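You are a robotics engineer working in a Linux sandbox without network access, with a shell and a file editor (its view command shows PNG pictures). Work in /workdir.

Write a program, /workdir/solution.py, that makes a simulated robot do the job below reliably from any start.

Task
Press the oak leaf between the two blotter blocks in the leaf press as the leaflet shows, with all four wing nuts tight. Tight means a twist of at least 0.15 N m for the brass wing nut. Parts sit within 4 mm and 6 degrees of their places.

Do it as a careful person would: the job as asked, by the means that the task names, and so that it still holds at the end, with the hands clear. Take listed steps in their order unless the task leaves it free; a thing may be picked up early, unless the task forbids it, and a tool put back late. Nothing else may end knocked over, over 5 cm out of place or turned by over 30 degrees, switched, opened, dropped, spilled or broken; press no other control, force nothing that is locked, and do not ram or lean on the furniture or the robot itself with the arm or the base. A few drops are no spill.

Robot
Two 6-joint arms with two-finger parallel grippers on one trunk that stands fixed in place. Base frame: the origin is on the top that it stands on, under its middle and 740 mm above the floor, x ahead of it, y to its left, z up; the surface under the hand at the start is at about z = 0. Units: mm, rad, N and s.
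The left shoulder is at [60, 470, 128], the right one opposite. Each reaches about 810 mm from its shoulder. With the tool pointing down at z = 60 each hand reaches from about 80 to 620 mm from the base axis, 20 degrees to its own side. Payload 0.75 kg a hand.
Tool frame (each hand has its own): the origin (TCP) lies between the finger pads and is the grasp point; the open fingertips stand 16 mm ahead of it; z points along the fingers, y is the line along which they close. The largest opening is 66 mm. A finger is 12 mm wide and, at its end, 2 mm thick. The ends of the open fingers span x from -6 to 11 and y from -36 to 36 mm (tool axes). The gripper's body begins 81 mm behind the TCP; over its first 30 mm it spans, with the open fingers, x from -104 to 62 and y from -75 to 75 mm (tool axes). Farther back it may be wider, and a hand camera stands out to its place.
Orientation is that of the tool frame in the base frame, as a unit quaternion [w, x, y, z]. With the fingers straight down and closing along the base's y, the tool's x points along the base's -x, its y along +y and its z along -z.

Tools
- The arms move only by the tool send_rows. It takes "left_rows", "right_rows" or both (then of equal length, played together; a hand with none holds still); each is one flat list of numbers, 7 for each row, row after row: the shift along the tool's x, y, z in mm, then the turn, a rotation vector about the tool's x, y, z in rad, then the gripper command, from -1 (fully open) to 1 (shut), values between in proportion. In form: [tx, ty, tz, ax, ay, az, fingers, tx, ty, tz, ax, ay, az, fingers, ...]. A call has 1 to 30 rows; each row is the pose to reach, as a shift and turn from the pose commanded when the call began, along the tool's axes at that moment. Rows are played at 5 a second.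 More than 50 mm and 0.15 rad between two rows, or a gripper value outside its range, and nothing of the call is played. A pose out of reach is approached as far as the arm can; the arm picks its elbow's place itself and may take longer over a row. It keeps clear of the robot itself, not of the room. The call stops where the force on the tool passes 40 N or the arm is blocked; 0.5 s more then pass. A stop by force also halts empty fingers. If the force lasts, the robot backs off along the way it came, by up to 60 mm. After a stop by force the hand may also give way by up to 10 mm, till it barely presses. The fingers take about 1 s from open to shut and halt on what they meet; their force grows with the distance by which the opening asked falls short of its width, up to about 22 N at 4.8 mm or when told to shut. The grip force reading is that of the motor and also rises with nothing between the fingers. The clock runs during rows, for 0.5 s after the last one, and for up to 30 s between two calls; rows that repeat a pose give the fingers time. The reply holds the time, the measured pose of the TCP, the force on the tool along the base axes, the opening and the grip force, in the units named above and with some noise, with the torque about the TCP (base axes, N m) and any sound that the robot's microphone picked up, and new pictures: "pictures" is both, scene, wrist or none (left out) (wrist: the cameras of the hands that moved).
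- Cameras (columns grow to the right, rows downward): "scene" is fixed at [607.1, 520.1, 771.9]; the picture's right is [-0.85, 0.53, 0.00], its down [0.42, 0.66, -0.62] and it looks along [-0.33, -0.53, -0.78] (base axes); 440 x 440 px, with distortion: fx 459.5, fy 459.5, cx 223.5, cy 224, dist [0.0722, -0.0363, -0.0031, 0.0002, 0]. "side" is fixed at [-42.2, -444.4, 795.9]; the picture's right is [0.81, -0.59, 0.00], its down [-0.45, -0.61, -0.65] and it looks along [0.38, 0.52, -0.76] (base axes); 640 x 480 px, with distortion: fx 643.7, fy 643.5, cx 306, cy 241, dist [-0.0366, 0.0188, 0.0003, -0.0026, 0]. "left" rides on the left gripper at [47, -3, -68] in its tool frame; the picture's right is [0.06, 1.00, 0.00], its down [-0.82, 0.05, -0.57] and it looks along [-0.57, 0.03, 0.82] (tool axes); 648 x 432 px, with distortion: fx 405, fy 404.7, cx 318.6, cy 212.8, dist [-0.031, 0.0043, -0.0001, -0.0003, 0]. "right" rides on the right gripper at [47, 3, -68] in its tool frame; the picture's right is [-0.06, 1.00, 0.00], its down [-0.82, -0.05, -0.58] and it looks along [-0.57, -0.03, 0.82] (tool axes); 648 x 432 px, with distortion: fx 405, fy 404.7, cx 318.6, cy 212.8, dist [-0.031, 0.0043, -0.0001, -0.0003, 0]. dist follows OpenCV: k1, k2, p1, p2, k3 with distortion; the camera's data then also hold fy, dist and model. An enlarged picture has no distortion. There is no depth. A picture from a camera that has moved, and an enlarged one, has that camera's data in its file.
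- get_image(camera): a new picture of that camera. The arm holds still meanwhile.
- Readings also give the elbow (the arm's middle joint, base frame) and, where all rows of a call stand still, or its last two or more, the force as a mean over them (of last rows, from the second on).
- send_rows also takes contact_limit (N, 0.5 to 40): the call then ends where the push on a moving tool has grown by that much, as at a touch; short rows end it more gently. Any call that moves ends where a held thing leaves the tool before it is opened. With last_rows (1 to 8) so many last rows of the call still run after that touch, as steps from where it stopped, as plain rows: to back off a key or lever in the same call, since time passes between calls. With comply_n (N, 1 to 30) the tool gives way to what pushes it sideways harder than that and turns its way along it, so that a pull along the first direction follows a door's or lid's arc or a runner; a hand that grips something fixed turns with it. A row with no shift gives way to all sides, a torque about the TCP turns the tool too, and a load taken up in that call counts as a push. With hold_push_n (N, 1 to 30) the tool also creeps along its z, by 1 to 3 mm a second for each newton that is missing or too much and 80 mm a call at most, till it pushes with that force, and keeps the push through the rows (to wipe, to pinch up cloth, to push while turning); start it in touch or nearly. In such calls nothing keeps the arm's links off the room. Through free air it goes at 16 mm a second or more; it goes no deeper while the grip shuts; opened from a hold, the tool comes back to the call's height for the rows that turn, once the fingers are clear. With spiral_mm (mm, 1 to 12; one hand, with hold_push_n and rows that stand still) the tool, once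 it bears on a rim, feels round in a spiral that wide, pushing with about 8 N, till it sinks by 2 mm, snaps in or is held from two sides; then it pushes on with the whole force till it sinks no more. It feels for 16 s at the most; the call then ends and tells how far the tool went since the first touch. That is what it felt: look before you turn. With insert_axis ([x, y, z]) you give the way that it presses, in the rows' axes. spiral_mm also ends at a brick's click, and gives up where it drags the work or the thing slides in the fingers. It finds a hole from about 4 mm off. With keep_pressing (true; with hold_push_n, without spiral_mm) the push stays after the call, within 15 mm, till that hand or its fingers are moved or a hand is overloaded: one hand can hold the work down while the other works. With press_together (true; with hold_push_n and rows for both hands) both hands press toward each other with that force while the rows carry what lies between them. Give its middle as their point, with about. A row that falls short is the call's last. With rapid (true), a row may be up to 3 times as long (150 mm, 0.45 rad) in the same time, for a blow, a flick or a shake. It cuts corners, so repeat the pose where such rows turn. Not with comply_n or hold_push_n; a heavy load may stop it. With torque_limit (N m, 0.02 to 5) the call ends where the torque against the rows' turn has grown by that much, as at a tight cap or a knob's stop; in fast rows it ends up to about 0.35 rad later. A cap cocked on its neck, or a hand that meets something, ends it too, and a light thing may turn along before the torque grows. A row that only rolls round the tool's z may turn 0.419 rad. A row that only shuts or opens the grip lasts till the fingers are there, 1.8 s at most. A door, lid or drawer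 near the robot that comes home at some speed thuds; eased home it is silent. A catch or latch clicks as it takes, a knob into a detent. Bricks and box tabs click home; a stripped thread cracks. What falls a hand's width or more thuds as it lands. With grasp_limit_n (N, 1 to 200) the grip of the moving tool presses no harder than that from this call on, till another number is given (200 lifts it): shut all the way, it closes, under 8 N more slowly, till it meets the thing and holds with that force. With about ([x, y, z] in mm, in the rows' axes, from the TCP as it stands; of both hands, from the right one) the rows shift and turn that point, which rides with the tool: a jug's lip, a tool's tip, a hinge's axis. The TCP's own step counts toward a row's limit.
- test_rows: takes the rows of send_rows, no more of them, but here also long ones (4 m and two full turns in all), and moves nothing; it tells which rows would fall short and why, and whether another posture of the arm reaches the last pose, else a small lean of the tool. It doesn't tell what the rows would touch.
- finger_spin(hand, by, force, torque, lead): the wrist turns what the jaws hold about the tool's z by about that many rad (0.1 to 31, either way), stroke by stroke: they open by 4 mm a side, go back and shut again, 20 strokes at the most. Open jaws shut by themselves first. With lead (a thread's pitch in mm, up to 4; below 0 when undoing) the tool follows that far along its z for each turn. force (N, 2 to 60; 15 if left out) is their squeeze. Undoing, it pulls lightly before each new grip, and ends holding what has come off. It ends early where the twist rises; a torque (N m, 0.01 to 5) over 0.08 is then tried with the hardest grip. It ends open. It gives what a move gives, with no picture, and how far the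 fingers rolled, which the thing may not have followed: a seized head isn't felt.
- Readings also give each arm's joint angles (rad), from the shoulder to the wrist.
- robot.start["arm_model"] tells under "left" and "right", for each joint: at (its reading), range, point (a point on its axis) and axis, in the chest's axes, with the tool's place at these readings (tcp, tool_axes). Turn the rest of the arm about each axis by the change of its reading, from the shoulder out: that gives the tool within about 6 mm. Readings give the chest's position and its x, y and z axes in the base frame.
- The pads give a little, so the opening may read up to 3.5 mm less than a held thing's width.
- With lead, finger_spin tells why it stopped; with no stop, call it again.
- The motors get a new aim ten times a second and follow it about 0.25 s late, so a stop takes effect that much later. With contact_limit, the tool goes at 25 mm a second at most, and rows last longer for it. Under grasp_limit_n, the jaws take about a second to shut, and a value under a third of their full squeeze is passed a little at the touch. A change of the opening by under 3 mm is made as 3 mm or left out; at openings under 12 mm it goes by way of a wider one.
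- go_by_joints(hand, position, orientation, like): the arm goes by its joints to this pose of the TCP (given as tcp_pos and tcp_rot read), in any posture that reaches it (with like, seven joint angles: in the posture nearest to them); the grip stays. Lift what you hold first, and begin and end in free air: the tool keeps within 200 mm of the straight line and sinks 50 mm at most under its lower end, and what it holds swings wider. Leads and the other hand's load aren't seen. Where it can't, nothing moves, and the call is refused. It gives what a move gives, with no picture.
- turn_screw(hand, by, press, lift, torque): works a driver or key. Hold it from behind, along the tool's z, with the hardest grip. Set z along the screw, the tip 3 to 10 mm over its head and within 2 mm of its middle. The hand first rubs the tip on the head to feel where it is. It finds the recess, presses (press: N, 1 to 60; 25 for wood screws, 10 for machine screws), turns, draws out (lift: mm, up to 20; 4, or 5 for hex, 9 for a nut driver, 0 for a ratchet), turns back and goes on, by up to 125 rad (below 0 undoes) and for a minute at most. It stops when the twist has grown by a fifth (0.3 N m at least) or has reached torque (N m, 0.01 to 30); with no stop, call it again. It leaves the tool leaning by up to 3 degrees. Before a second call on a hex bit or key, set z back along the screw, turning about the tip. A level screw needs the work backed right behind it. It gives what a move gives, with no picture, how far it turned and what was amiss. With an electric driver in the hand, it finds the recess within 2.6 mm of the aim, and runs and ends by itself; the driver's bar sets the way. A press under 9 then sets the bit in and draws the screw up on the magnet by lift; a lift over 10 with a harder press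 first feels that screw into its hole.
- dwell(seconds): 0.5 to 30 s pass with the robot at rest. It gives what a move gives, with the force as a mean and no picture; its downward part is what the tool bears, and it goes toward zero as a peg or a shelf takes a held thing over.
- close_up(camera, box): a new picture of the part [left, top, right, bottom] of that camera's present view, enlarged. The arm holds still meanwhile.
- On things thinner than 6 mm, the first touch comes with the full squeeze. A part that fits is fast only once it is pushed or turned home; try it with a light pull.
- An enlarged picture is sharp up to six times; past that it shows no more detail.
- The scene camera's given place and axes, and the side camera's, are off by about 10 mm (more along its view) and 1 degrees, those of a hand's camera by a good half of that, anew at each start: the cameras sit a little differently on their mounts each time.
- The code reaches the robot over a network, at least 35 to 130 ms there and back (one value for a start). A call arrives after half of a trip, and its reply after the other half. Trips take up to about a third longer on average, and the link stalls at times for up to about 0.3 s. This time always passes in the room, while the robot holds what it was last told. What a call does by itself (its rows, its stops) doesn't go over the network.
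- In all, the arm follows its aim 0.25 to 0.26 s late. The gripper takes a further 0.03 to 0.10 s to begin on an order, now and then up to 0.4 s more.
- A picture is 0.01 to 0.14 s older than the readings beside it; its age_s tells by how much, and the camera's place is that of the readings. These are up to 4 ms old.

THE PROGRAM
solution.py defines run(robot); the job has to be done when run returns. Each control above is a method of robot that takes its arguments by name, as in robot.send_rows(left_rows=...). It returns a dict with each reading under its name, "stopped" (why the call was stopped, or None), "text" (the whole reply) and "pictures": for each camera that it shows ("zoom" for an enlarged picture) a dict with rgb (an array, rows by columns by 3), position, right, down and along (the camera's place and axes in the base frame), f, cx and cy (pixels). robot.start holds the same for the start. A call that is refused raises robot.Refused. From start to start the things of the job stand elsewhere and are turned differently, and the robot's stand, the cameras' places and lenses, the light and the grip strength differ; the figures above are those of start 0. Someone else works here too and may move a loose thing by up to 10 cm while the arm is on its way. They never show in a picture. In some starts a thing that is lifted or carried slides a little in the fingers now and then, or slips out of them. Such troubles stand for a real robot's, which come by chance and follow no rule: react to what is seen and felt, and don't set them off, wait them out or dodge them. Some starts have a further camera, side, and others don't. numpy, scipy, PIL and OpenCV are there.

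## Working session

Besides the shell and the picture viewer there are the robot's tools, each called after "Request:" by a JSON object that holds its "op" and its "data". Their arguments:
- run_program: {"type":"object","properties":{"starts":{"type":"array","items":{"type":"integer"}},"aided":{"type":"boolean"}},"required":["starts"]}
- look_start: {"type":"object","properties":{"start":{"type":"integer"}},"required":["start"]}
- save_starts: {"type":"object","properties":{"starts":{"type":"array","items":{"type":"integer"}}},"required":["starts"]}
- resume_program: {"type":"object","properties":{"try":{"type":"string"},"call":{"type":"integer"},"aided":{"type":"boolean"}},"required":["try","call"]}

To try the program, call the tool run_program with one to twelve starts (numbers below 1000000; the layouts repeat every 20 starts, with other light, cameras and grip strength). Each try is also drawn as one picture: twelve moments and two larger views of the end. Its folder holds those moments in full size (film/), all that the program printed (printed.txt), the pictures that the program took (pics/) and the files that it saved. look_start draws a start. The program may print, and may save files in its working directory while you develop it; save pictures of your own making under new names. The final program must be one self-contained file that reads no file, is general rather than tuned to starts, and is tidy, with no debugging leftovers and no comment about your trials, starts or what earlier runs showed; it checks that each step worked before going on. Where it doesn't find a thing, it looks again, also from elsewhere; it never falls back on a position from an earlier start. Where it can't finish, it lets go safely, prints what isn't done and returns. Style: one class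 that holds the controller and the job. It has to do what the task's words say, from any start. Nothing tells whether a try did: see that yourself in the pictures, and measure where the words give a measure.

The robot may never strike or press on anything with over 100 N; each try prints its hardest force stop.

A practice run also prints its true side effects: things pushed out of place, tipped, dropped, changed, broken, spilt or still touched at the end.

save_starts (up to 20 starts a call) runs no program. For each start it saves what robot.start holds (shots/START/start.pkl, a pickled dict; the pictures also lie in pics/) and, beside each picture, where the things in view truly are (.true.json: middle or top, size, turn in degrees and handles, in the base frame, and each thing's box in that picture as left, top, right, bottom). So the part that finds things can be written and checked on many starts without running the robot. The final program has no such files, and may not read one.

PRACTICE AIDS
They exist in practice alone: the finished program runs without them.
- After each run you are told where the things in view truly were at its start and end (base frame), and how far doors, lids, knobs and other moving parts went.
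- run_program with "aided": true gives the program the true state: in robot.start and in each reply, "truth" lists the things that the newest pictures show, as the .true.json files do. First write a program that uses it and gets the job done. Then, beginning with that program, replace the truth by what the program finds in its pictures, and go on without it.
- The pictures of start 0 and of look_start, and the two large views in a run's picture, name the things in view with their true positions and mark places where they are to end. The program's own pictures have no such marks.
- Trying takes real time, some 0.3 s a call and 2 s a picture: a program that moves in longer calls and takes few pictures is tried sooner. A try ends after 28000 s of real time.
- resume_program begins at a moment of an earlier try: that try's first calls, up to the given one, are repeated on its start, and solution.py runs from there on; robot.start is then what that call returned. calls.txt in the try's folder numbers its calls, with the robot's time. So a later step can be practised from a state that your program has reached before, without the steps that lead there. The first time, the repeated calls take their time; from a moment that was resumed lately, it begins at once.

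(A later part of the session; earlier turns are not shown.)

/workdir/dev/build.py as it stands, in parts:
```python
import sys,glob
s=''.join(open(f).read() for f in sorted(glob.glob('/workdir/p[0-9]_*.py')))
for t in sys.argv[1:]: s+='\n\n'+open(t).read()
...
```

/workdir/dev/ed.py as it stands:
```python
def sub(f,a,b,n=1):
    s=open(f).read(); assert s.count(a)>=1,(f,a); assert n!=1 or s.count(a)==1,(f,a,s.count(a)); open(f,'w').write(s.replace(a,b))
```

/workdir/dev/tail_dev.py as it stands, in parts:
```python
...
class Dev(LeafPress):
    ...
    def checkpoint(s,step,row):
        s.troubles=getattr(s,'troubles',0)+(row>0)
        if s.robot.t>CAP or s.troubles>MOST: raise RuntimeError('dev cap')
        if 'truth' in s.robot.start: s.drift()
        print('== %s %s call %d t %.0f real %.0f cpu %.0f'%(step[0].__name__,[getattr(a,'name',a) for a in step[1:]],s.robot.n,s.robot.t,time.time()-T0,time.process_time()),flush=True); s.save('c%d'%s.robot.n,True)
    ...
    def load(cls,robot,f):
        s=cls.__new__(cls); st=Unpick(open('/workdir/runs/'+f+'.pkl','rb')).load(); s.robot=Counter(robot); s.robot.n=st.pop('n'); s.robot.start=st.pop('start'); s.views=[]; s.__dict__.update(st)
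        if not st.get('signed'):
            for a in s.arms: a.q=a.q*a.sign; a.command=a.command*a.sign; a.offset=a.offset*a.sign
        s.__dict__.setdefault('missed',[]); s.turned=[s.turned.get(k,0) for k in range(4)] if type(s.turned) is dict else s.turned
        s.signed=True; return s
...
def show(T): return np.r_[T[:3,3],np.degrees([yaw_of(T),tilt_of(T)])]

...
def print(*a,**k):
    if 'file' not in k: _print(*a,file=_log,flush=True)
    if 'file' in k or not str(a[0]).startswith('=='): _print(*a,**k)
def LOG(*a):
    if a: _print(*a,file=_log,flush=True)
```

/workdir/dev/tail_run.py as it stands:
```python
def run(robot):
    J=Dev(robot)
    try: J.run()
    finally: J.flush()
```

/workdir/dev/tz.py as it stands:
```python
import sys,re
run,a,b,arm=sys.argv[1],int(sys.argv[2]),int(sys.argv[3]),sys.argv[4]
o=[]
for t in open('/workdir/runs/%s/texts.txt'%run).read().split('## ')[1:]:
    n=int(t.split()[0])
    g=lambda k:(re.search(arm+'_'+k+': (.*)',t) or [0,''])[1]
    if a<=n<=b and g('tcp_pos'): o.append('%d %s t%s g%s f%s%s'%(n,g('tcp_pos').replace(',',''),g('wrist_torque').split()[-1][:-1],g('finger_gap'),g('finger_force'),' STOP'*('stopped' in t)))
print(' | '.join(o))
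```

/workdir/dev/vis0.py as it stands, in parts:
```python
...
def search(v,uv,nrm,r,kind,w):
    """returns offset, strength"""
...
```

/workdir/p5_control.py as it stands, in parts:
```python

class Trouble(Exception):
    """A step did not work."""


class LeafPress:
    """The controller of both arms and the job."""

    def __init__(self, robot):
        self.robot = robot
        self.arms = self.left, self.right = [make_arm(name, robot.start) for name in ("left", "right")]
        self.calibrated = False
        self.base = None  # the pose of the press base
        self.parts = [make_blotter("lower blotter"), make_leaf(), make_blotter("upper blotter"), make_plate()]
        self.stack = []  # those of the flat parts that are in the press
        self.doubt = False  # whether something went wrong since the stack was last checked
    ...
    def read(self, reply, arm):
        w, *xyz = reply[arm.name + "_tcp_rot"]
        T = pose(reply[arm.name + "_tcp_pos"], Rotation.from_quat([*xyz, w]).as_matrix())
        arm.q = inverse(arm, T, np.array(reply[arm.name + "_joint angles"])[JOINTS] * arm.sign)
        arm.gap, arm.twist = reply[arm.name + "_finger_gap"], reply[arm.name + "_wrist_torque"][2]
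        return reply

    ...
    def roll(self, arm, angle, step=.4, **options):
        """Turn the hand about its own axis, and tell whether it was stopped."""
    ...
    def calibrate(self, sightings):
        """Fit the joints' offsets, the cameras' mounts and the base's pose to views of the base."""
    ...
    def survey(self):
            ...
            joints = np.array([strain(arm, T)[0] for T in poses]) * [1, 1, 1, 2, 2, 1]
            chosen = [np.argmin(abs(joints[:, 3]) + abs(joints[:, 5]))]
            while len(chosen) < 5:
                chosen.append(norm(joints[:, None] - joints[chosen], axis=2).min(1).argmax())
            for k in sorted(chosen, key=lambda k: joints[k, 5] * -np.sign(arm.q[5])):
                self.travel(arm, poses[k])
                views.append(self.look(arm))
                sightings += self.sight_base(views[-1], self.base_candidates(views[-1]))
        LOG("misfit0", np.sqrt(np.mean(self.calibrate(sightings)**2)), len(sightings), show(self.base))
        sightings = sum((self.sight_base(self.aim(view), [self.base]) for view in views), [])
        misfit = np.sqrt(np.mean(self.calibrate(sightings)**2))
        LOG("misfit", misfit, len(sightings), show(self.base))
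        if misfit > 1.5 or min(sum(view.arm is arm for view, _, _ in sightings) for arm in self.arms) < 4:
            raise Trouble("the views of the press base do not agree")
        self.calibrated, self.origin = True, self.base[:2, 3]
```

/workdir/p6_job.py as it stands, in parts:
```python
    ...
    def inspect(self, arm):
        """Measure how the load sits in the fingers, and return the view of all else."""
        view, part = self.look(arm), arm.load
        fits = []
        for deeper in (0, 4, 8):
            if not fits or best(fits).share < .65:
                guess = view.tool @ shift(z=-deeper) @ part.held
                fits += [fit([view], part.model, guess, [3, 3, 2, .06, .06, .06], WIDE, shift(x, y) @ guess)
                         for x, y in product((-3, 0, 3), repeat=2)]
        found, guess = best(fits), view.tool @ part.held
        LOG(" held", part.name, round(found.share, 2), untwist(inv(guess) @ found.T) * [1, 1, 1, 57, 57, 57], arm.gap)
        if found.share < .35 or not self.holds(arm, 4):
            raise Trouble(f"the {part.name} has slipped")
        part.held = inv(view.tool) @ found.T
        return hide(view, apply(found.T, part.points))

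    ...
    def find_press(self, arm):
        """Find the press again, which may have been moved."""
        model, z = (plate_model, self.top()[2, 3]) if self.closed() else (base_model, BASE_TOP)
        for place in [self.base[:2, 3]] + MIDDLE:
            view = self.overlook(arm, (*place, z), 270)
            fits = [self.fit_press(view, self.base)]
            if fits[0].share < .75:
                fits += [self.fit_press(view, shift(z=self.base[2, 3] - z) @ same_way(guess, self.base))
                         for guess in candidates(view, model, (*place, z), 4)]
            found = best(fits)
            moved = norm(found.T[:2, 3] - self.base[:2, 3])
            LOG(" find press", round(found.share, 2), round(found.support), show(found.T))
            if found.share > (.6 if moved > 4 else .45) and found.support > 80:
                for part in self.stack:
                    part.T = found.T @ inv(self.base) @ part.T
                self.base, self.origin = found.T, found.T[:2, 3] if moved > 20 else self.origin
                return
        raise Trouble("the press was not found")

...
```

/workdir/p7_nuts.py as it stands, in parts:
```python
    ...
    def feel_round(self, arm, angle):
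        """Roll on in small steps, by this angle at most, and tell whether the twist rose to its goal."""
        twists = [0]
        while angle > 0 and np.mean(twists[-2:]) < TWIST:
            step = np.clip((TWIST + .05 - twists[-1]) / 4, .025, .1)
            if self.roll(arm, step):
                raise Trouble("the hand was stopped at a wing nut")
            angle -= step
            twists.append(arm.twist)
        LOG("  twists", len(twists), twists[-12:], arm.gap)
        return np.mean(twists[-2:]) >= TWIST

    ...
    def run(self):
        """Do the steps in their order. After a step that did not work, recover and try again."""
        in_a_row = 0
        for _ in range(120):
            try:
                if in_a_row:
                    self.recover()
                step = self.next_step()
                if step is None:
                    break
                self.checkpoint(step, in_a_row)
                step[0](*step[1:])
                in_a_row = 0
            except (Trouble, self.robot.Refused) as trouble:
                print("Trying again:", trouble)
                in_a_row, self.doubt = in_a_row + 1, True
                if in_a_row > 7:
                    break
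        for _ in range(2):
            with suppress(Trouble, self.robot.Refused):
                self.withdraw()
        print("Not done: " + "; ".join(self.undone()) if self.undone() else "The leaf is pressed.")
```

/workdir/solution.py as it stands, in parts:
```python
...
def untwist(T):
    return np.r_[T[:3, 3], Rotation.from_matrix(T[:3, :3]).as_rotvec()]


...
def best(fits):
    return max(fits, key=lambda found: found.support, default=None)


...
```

```bash
cd /workdir && sed -n 346,440p runs/063_start77/log.txt | cut -c1-170; python3 dev/tz.py 063_start77 1222 1240 right; echo; python3 dev/tz.py 063_start77 1345 1376 right; echo;  python3 dev/tz.py 063_start77 1415 1446 right
```

```text
== tighten [] call 1138 t 1580 real 1648 cpu 94
  see 0.78 [ 1.49 -0.62 -0.29  0.27  0.52  0.39] high -1.56 turned 38.17
  see 0.83 [ 0.1   0.02  0.35  0.51  0.7  -0.3 ] high -1.21 turned 38.17
  centre [ 0.23  0.04 12.9  -0.48 -0.49  0.26]
  twists 23 [-0.03, 0.02, 0.0, -0.02, 0.0, 0.07, 0.06, 0.02, 0.06, 0.0, 0.02, 0.04] 20.5
  turn 1.66 20.5 False 0.04
  see 0.88 [  0.19  -1.58  -0.44  -0.28   0.53 -84.01] high -1.92 turned 41.30
  tighten 0 38.17 -> 41.30 False
== tighten [] call 1186 t 1630 real 1695 cpu 95
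  see 0.78 [ 3.45 -1.09  0.25  0.06 -0.26 -1.15] high -0.37 turned 38.00
  see 0.83 [ 0.07 -0.28  0.04  0.25  0.14  0.19] high -0.33 turned 37.99
  twists 9 [0, 0.0, 0.04, 0.01, 0.05, 0.03, 0.11, 0.38, 0.35] 20.5
  turn 0.24 20.5 True 0.35
  see 0.91 [-0.21 -0.07 -0.11  0.91 -0.05 11.17] high -0.47 turned 38.04
  tighten 2 37.99 -> 38.04 True
== tighten [] call 1211 t 1663 real 1719 cpu 96
  see 0.87 [-0.13 -1.31  0.06  0.28  0.77 -1.04] high -0.24 turned 38.07
  see 0.9 [ 0.11  0.21 -0.33  0.38  0.13  0.23] high -0.57 turned 38.06
Trying again: the hand was stopped at a wing nut
 find press 0.99 130 [301.53   2.56  30.     6.37   0.  ]
== tighten [] call 1250 t 1706 real 1759 cpu 97
  see 0.81 [ 1.83  0.83  0.54  0.12 -0.08  0.05] high -0.28 turned 37.94
  see 0.91 [ 0.02  0.06 -0.09  0.21 -0.17  0.04] high -0.37 turned 37.94
  twists 11 [0, 0.01, 0.03, 0.01, 0.03, 0.06, 0.04, 0.28, 0.3, 0.35, 0.4] 20.8
  turn 0.31 20.8 True 0.4
  see 0.95 [ 0.77 -0.31 -0.49  0.81 -0.44 13.3 ] high -0.91 turned 38.01
  tighten 3 37.94 -> 38.01 True
== tighten [] call 1274 t 1736 real 1785 cpu 98
  see 0.83 [-0.85  0.86  0.53 -0.23  0.39 -0.78] high -1.39 turned 41.32
  see 0.78 [-0.06 -0.05  0.11  0.11 -0.66  0.05] high -1.28 turned 41.32
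  twists 16 [0.05, 0.05, 0.15, 0.07, 0.14, 0.2, 0.26, 0.25, 0.24, 0.24, 0.32, 0.35] 21.3
  turn 0.55 21.3 True 0.35
  see 0.87 [ 0.17  0.63  0.04 -0.61 -0.44 10.  ] high -1.32 turned 41.70
  tighten 0 41.32 -> 41.70 True
== tighten [] call 1306 t 1772 real 1820 cpu 99
  see 0.81 [ 2.18 -0.66 -0.01  0.16  0.05 -0.85] high -0.49 turned 38.05
  see 0.87 [ 0.07 -0.15 -0.21  0.46 -0.53  0.04] high -0.69 turned 38.05
  centre [-1.44 -0.   -2.12  0.51 -0.71 -0.05]
  twists 8 [0, 0.03, -0.01, -0.03, 0.03, 0.04, 0.27, 0.42] 21.3
  turn 0.19 21.3 True 0.42
  see 0.93 [-0.31 -0.25 -0.1   0.79 -0.14 10.26] high -0.82 turned 38.06
  tighten 2 38.05 -> 38.06 True
== tighten [] call 1339 t 1811 real 1848 cpu 100
  see 0.93 [  0.34  -0.22   0.11   0.23   1.16 -15.99] high -0.46 turned 38.34
  see 0.75 [-0.24 -0.05  0.05  0.09  0.45 -0.64] high -0.41 turned 38.36
  twists 26 [0.0, 0.02, -0.01, 0.05, 0.05, 0.05, 0.05, 0.04, 0.02, 0.0, 0.03, 0.06] 18.9
  turn 1.69 18.9 False 0.06
  not seen 0.21 [ -4.72  -9.15   0.69   0.63  -0.12 -43.64]
Trying again: a wing nut is not where it was
 find press 0.93 130 [295.62  14.68  30.    -0.88   0.  ]
== tighten [] call 1386 t 1865 real 1915 cpu 102
  see 0.86 [ 1.15  0.88  0.1   0.33 -0.14  0.67] high -0.82 turned 38.00
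  see 0.91 [ 0.09  0.07 -0.19  0.26 -0.22  0.06] high -1.01 turned 38.00
  twists 9 [0, 0.03, 0.02, -0.03, 0.02, 0.05, -0.01, 0.43, 0.41] 20.8
  turn 0.27 20.8 True 0.41
  see 0.94 [ 0.06 -0.17  0.07  0.59 -0.24 12.28] high -0.98 turned 38.06
  tighten 3 38.00 -> 38.06 True
== tighten [] call 1408 t 1893 real 1937 cpu 103
  see 0.76 [-0.72  0.62 -0.61 -0.47 -0.36  0.28] high -1.93 turned 41.69
  see 0.83 [-0.55  0.22  0.86 -0.73 -0.5  -0.62] high -1.07 turned 41.70
  centre [ 0.26  0.22 -7.11  0.   -0.15  0.63]
Trying again: the hand was stopped at a wing nut
 find press 0.93 127 [296.64  14.74  30.    -1.36   0.  ]
== tighten [] call 1456 t 1950 real 1990 cpu 104
  see 0.83 [ 4.14 -0.9   0.36  0.11  0.56  0.62] high -0.45 turned 38.05
  see 0.8 [0.28 0.5  0.07 0.27 0.3  0.02] high -0.38 turned 38.05
  twists 9 [0, 0.01, -0.01, -0.03, 0.05, 0.07, 0.11, 0.49, 0.49] 20.8
  turn 0.23 20.8 True 0.49
  see 0.94 [-0.26 -0.65 -0.19  1.1  -0.31 12.16] high -0.61 turned 38.07
  tighten 2 38.05 -> 38.07 True
== tighten [] call 1482 t 1981 real 2017 cpu 105
  see 0.96 [ -0.19  -0.74  -0.1    0.84  -0.26 -96.48] high -0.78 turned 41.73
  see 0.85 [-0.54  1.38 -0.19 -0.02 -0.55 -0.3 ] high -0.97 turned 41.74
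  centre [ 1.33  1.51  2.3  -0.21 -0.46  0.2 ]
  twists 15 [0.03, 0.01, 0.03, 0.04, 0.23, 0.15, 0.28, 0.33, 0.31, 0.3, 0.35, 0.34] 21.1
  turn 0.46 21.1 True 0.34
  see 0.92 [ 0.09  0.47  0.16 -0.21  0.07 12.55] high -0.88 turned 41.98
  tighten 1 41.74 -> 41.98 True
== tighten [] call 1527 t 2032 real 2062 cpu 106
  see 0.89 [-1.95  1.67  0.44  0.94 -0.57 -0.21] high -0.54 turned 38.06
  see 0.88 [ 0.38 -0.03 -0.11  0.35  0.72  0.49] high -0.64 turned 38.05
  twists 9 [0, 0.01, 0.02, 0.0, 0.0, 0.04, 0.02, 0.48, 0.48] 20.8
  turn 0.26 20.8 True 0.48
  see 0.91 [-0.39 -0.46 -0.33  0.56 -0.81 12.43] high -1.02 turned 38.10
  tighten 3 38.05 -> 38.10 True
== tighten [] call 1549 t 2056 real 2082 cpu 107
  see 0.83 [ -0.7    0.48  -0.76   0.29   0.5  -22.45] high -1.83 turned 42.10
  see 0.84 [ 1.75 -0.44  0.92  0.24  0.31 -0.78] high -0.91 turned 42.11
  centre [ 1.6  -0.08 -1.53 -0.26  0.25  0.84]
  twists 8 [0, -0.02, 0.05, 0.0, 0.01, 0.01, 0.34, 0.35] 20.2
  turn 0.20 20.2 True 0.35
  see 0.78 [ 0.38 -0.21 -0.26 -0.11  0.71  0.49] high -1.20 turned 42.30
  tighten 0 42.11 -> 42.30 True
The leaf is pressed.
1222 [212.6 33.6 87.8] t0.0 g47.8 f0.0 | 1223 [212.4 32.7 87.8] t-0.02 g47.8 f0.1 | 1224 [212.4 32.6 87.8] t0.0 g47.8 f0.1 | 1226 [211.8 31.0 88.2] t-0.03 g20.0 f0.0 | 1227 [211.9 31.3 88.2] t0.0 g20.0 f0.1 | 1228 [212.0 31.4 88.3] t0.03 g20.0 f0.1 | 1229 [212.3 32.0 88.2] t0.0 g20.0 f0.0 | 1230 [213.1 31.7 88.2] t0.03 g20.0 f0.6 | 1231 [214.1 31.5 89.6] t0.04 g20.0 f0.3 | 1232 [214.2 31.8 89.6] t0.14 g20.5 f1.9 | 1233 [214.2 31.8 89.6] t0.19 g20.5 f1.8 | 1234 [214.2 31.7 89.6] t0.19 g20.5 f2.5 | 1235 [214.2 31.7 89.6] t0.25 g20.8 f2.9 | 1236 [214.2 31.7 89.6] t0.21 g20.8 f3.0 | 1237 [214.1 31.6 89.6] t0.24 g20.8 f3.6 | 1238 [214.3 31.6 89.7] t0.18 g20.8 f3.8 | 1239 [214.6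 31.6 89.8] t0.25 g20.5 f2.9 STOP | 1240 [214.8 31.4 90.1] t0.09 g20.2 f1.0

1345 [212.7 32.3 88.7] t0.0 g47.2 f0.1 | 1346 [212.7 32.4 88.9] t0.02 g47.2 f0.1 | 1348 [212.7 32.6 89.1] t0.03 g20.2 f0.0 | 1349 [212.6 33.0 88.6] t0.01 g20.2 f0.0 | 1350 [212.2 33.1 88.7] t0.08 g20.2 f0.0 | 1351 [211.7 33.4 89.0] t0.03 g20.2 f0.1 | 1352 [212.0 33.2 89.0] t0.02 g20.2 f0.0 | 1353 [213.1 32.9 88.8] t0.05 g20.2 f0.0 | 1354 [218.8 30.2 89.4] t0.06 g20.0 f0.1 | 1355 [218.0 29.5 89.1] t0.04 g20.2 f0.0 | 1356 [214.8 31.0 89.4] t0.02 g20.2 f0.0 | 1357 [214.5 31.0 89.7] t0.05 g21.3 f0.0 | 1358 [214.5 31.0 89.7] t0.27 g18.9 f1.7 | 1359 [214.4 31.0 89.8] t0.33 g18.9 f1.9 | 1360 [216.1 31.0 92.1] t0.06 g20.5 f0.0 | 1361 [215.2 30.9 92.0] t0.08 g20.5 f0.0 | 1362 [215.6 31.6 92.2] t0.0 g20.5 f0.6 | 1363 [215.3 31.8 91.7] t0.02 g18.6 f2.0 | 1364 [215.1 32.1 90.4] t-0.01 g21.3 f0.1 | 1365 [214.6 32.5 89.9] t0.05 g21.3 f0.1 | 1366 [213.6 32.5 89.4] t0.05 g21.3 f0.1 | 1367 [212.8 32.2 90.6] t0.05 g21.3 f0.1 | 1368 [212.9 32.3 90.6] t0.05 g21.6 f0.0 | 1369 [212.9 31.5 90.0] t0.04 g18.6 f1.1 | 1370 [213.6 31.5 90.1] t0.02 g18.9 f1.7 | 1371 [214.3 31.2 89.8] t0.0 g19.2 f1.9 | 1372 [214.8 30.9 89.7] t0.03 g19.2 f2.5 | 1373 [215.2 30.7 89.9] t0.06 g18.9 f2.0 | 1374 [212.9 32.0 89.7] t0.02 g21.6 f0.0 | 1375 [210.5 32.8 90.0] t0.02 g47.0 f0.0

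1415 [272.0 -335.3 200.6] t0.02 g48.1 f0.1 | 1416 [272.0 -335.3 200.6] t0.03 g48.1 f0.0 | 1417 [272.0 -335.2 200.5] t0.02 g48.1 f0.0 | 1419 [271.9 -335.3 200.5] t0.02 g48.1 f0.0 | 1420 [271.8 -335.3 200.5] t-0.01 g48.1 f0.0 | 1421 [271.8 -335.4 200.5] t0.0 g48.1 f0.1 | 1422 [271.7 -335.4 200.5] t0.05 g48.1 f0.1 | 1423 [271.7 -335.4 200.5] t0.03 g48.1 f0.1 | 1424 [271.6 -335.5 200.5] t0.02 g48.1 f0.1 | 1425 [271.6 -335.5 200.5] t0.03 g48.1 f0.1 | 1426 [271.5 -335.5 200.5] t-0.01 g48.1 f0.1 | 1427 [271.5 -335.6 200.5] t0.0 g48.1 f0.1 | 1428 [271.5 -335.5 200.4] t0.0 g48.1 f0.1 | 1429 [271.5 -335.6 200.4] t0.0 g48.1 f0.0 | 1430 [271.5 -335.6 200.4] t0.01 g48.1 f0.0 | 1431 [271.4 -335.6 200.4] t0.02 g48.1 f0.1 | 1432 [271.4 -335.6 200.4] t0.01 g48.1 f0.0 | 1433 [271.4 -335.7 200.4] t0.02 g48.1 f0.1 | 1434 [271.4 -335.7 200.5] t0.02 g48.1 f0.0 | 1435 [271.3 -335.7 200.5] t0.02 g48.1 f0.0 | 1436 [271.3 -335.7 200.5] t-0.01 g48.1 f0.0 | 1437 [271.3 -335.7 200.5] t0.01 g48.1 f0.0 | 1438 [271.3 -335.8 200.5] t0.03 g48.1 f0.0 | 1439 [271.3 -335.8 200.5] t0.03 g48.1 f0.0 | 1440 [271.3 -335.8 200.5] t0.01 g48.1 f0.1 | 1441 [271.2 -335.8 200.5] t0.02 g48.1 f0.1 | 1442 [271.2 -335.8 200.6] t0.0 g48.1 f0.0 | 1443 [271.2 -335.8 200.6] t0.0 g48.1 f0.1 | 1444 [271.2 -335.9 200.6] t0.01 g48.1 f0.1 | 1445 [271.2 -335.9 200.6] t0.03 g48.1 f0.1 STOP | 1446 [271.2 -335.9 200.6] t0.02 g48.1 f0.1
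```

```bash
cd /workdir && python3 - <<'E'
import re
for t in open('runs/063_start77/texts.txt').read().split('## ')[1:]:
    n=int(t.split()[0])
    if 1348<=n<=1362 or 1228<=n<=1233:
        g=lambda k:(re.search('right_'+k+': (.*)',t) or [0,''])[1]
        print(n,g('tcp_pos'),g('joint angles'),g('force'),g('wrist_torque'),[l for l in t.splitlines()[1:] if not l.startswith(('left','right','time'))])
E
python3 -c "
import pickle;s=pickle.load(open('/workdir/shots/0/start.pkl','rb'));print(s['arm_model']['right']['range'])"
```

```text
1228 [212.0, 31.4, 88.3] [1.269, 0.628, 0.0, 1.103, 0.021, 1.395, -0.284] [3.1, 10.6, 2.6] [-0.29, 0.1, 0.03] []
1229 [212.3, 32.0, 88.2] [1.269, 0.628, 0.0, 1.103, 0.021, 1.389, -0.199] [4.0, 12.0, 2.5] [-0.32, 0.16, 0.0] []
1230 [213.1, 31.7, 88.2] [1.267, 0.628, 0.0, 1.103, 0.021, 1.391, -0.108] [-1.9, -4.6, -2.5] [0.23, -0.13, 0.03] []
1231 [214.1, 31.5, 89.6] [1.265, 0.628, 0.0, 1.1, 0.021, 1.395, -0.019] [0.7, 2.2, -0.5] [-0.2, -0.01, 0.04] []
1232 [214.2, 31.8, 89.6] [1.265, 0.628, 0.0, 1.1, 0.021, 1.393, 0.056] [-0.3, -2.8, -2.1] [0.35, -0.02, 0.14] []
1233 [214.2, 31.8, 89.6] [1.265, 0.628, 0.0, 1.1, 0.019, 1.395, 0.119] [2.1, 4.4, 0.5] [0.0, -0.11, 0.19] []
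1348 [212.7, 32.6, 89.1] [1.271, 0.63, 0.0, 1.098, 0.016, 1.395, -0.197] [0.1, -0.9, -1.2] [-0.16, -0.05, 0.03] []
1349 [212.6, 33.0, 88.6] [1.271, 0.63, 0.0, 1.098, 0.016, 1.391, -0.101] [0.0, -1.5, -1.2] [0.18, -0.16, 0.01] []
1350 [212.2, 33.1, 88.7] [1.271, 0.63, 0.0, 1.098, 0.017, 1.391, -0.016] [1.3, 7.6, 0.4] [0.11, -0.12, 0.08] []
1351 [211.7, 33.4, 89.0] [1.271, 0.63, 0.0, 1.098, 0.021, 1.391, 0.063] [1.7, 5.5, 0.3] [-0.04, -0.08, 0.03] []
1352 [212.0, 33.2, 89.0] [1.271, 0.63, 0.0, 1.098, 0.019, 1.391, 0.154] [-0.5, -0.4, -0.6] [0.1, -0.1, 0.02] []
1353 [213.1, 32.9, 88.8] [1.267, 0.63, 0.0, 1.098, 0.019, 1.391, 0.234] [1.6, 5.3, 0.8] [-0.12, 0.11, 0.05] []
1354 [218.8, 30.2, 89.4] [1.258, 0.628, 0.0, 1.1, 0.014, 1.396, 0.323] [3.0, 4.8, 3.8] [0.21, 0.02, 0.06] []
1355 [218.0, 29.5, 89.1] [1.26, 0.628, 0.0, 1.1, 0.014, 1.4, 0.4] [-1.3, -7.0, -0.7] [0.27, -0.11, 0.04] []
1356 [214.8, 31.0, 89.4] [1.264, 0.628, 0.0, 1.1, 0.017, 1.396, 0.485] [1.3, 1.6, 2.1] [0.04, 0.03, 0.02] []
1357 [214.5, 31.0, 89.7] [1.265, 0.627, 0.0, 1.1, 0.016, 1.396, 0.576] [1.7, 6.1, 3.2] [-0.2, 0.08, 0.05] []
1358 [214.5, 31.0, 89.7] [1.265, 0.627, 0.0, 1.1, 0.014, 1.396, 0.632] [1.0, 1.1, 1.2] [-0.05, 0.11, 0.27] []
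1359 [214.4, 31.0, 89.8] [1.267, 0.627, 0.0, 1.1, 0.014, 1.396, 0.661] [0.8, -0.3, 1.6] [-0.03, 0.11, 0.33] []
1360 [216.1, 31.0, 92.1] [1.264, 0.627, 0.0, 1.093, 0.014, 1.405, 0.712] [0.9, -0.9, 5.7] [-0.25, 0.06, 0.06] []
1361 [215.2, 30.9, 92.0] [1.265, 0.627, 0.0, 1.093, 0.014, 1.405, 0.787] [-2.5, -12.6, -0.6] [0.19, -0.16, 0.08] []
1362 [215.6, 31.6, 92.2] [1.265, 0.627, 0.0, 1.093, 0.014, 1.4, 0.867] [0.7, -0.4, 0.6] [-0.33, -0.06, 0.0] []
[[-3.05433, 3.05433], [-1.81514, 1.22173], [0.0, 0.0], [0.03491, 3.10669], [-3.05433, 3.05433], [-1.8326, 2.19911], [-3.05433, 3.05433]]
```

```bash
cd /workdir && cat dev/ed.py && mkdir -p bak && cp p?_*.py bak/ && python3 - <<'E'
import sys; sys.path.insert(0,'dev')
from ed import sub
sub('p7_nuts.py','''            if self.roll(arm, step):
                raise Trouble("the hand was stopped at a wing nut")
            angle -= step
            twists.append(arm.twist)
''','''            stopped, angle = self.roll(arm, step), angle - step
            twists.append(arm.twist)
            if stopped or arm.gap < 19.2 or (max(twists) > .25 and max(twists[-2:]) < .1):
                LOG("  slipped", stopped, twists[-12:], arm.gap)
                raise Trouble("the fingers slipped off a wing nut")
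''')
sub('p5_control.py','''class Trouble(Exception):
    """A step did not work."""


class LeafPress:
    """The controller of both arms and the job."""
''','''class LeafPress:
    """The controller of both arms and the job. A step that does not work raises a RuntimeError."""
''')
sub('p5_control.py','''        LOG("misfit0", np.sqrt(np.mean(self.calibrate(sightings)**2)), len(sightings), show(self.base))
''','''        self.calibrate(sightings)
''')
sub('p6_job.py','''        found, guess = best(fits), view.tool @ part.held
        LOG(" held", part.name, round(found.share, 2), untwist(inv(guess) @ found.T)''','''        found = best(fits)
        LOG(" held", part.name, round(found.share, 2), untwist(inv(view.tool @ part.held) @ found.T)''')
sub('p7_nuts.py','except (Trouble, self.robot.Refused) as trouble:','except (Trouble, ValueError, self.robot.Refused) as trouble:')
import glob
for f in glob.glob('p[0-9]_*.py')+glob.glob('dev/tail_*.py'):
    s=open(f).read()
    s=s.replace("raise RuntimeError('dev cap')","raise KeyError('dev cap')").replace('Trouble','RuntimeError')
    open(f,'w').write(s)
E
cat > dev/final.py <<'E'
import glob,re,sys
s=''.join(open(f).read() for f in sorted(glob.glob('/workdir/p[0-9]_*.py')))
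s=''.join(l for l in s.splitlines(True) if not l.strip().startswith(('LOG(','self.checkpoint(')))
s+='\n\ndef run(robot):\n    LeafPress(robot).run()\n'
out=sys.argv[1] if len(sys.argv)>1 else '/workdir/solution.py'
compile(s,out,'exec'); assert 'LOG' not in s and 'show(' not in s
open(out,'w').write(s); print(len(s.splitlines()),'lines; longest',max(map(len,s.splitlines())))
E
python3 dev/final.py /tmp/final.py; python3 -m pyflakes /tmp/final.py 2>&1 | head; awk 'length>108{print FILENAME":"FNR": "length}' /tmp/final.py; python3 dev/build.py dev/tail_dev.py dev/tail_run.py; df -h /workdir | tail -1
```

```text
def sub(f,a,b,n=1):
    s=open(f).read(); assert s.count(a)>=1,(f,a); assert n!=1 or s.count(a)==1,(f,a,s.count(a)); open(f,'w').write(s.replace(a,b))
1771 lines; longest 121
python3.13: No module named pyflakes
/tmp/final.py:621: 115
/tmp/final.py:659: 110
/tmp/final.py:1085: 112
/tmp/final.py:1086: 111
/tmp/final.py:1189: 112
/tmp/final.py:1313: 110
/tmp/final.py:1335: 111
/tmp/final.py:1437: 114
/tmp/final.py:1462: 115
/tmp/final.py:1464: 121
/tmp/final.py:1481: 112
/tmp/final.py:1513: 112
/tmp/final.py:1554: 115
/tmp/final.py:1596: 111
/tmp/final.py:1599: 116
1889 lines
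/dev/vda        252G   16G   66G  20% /
```

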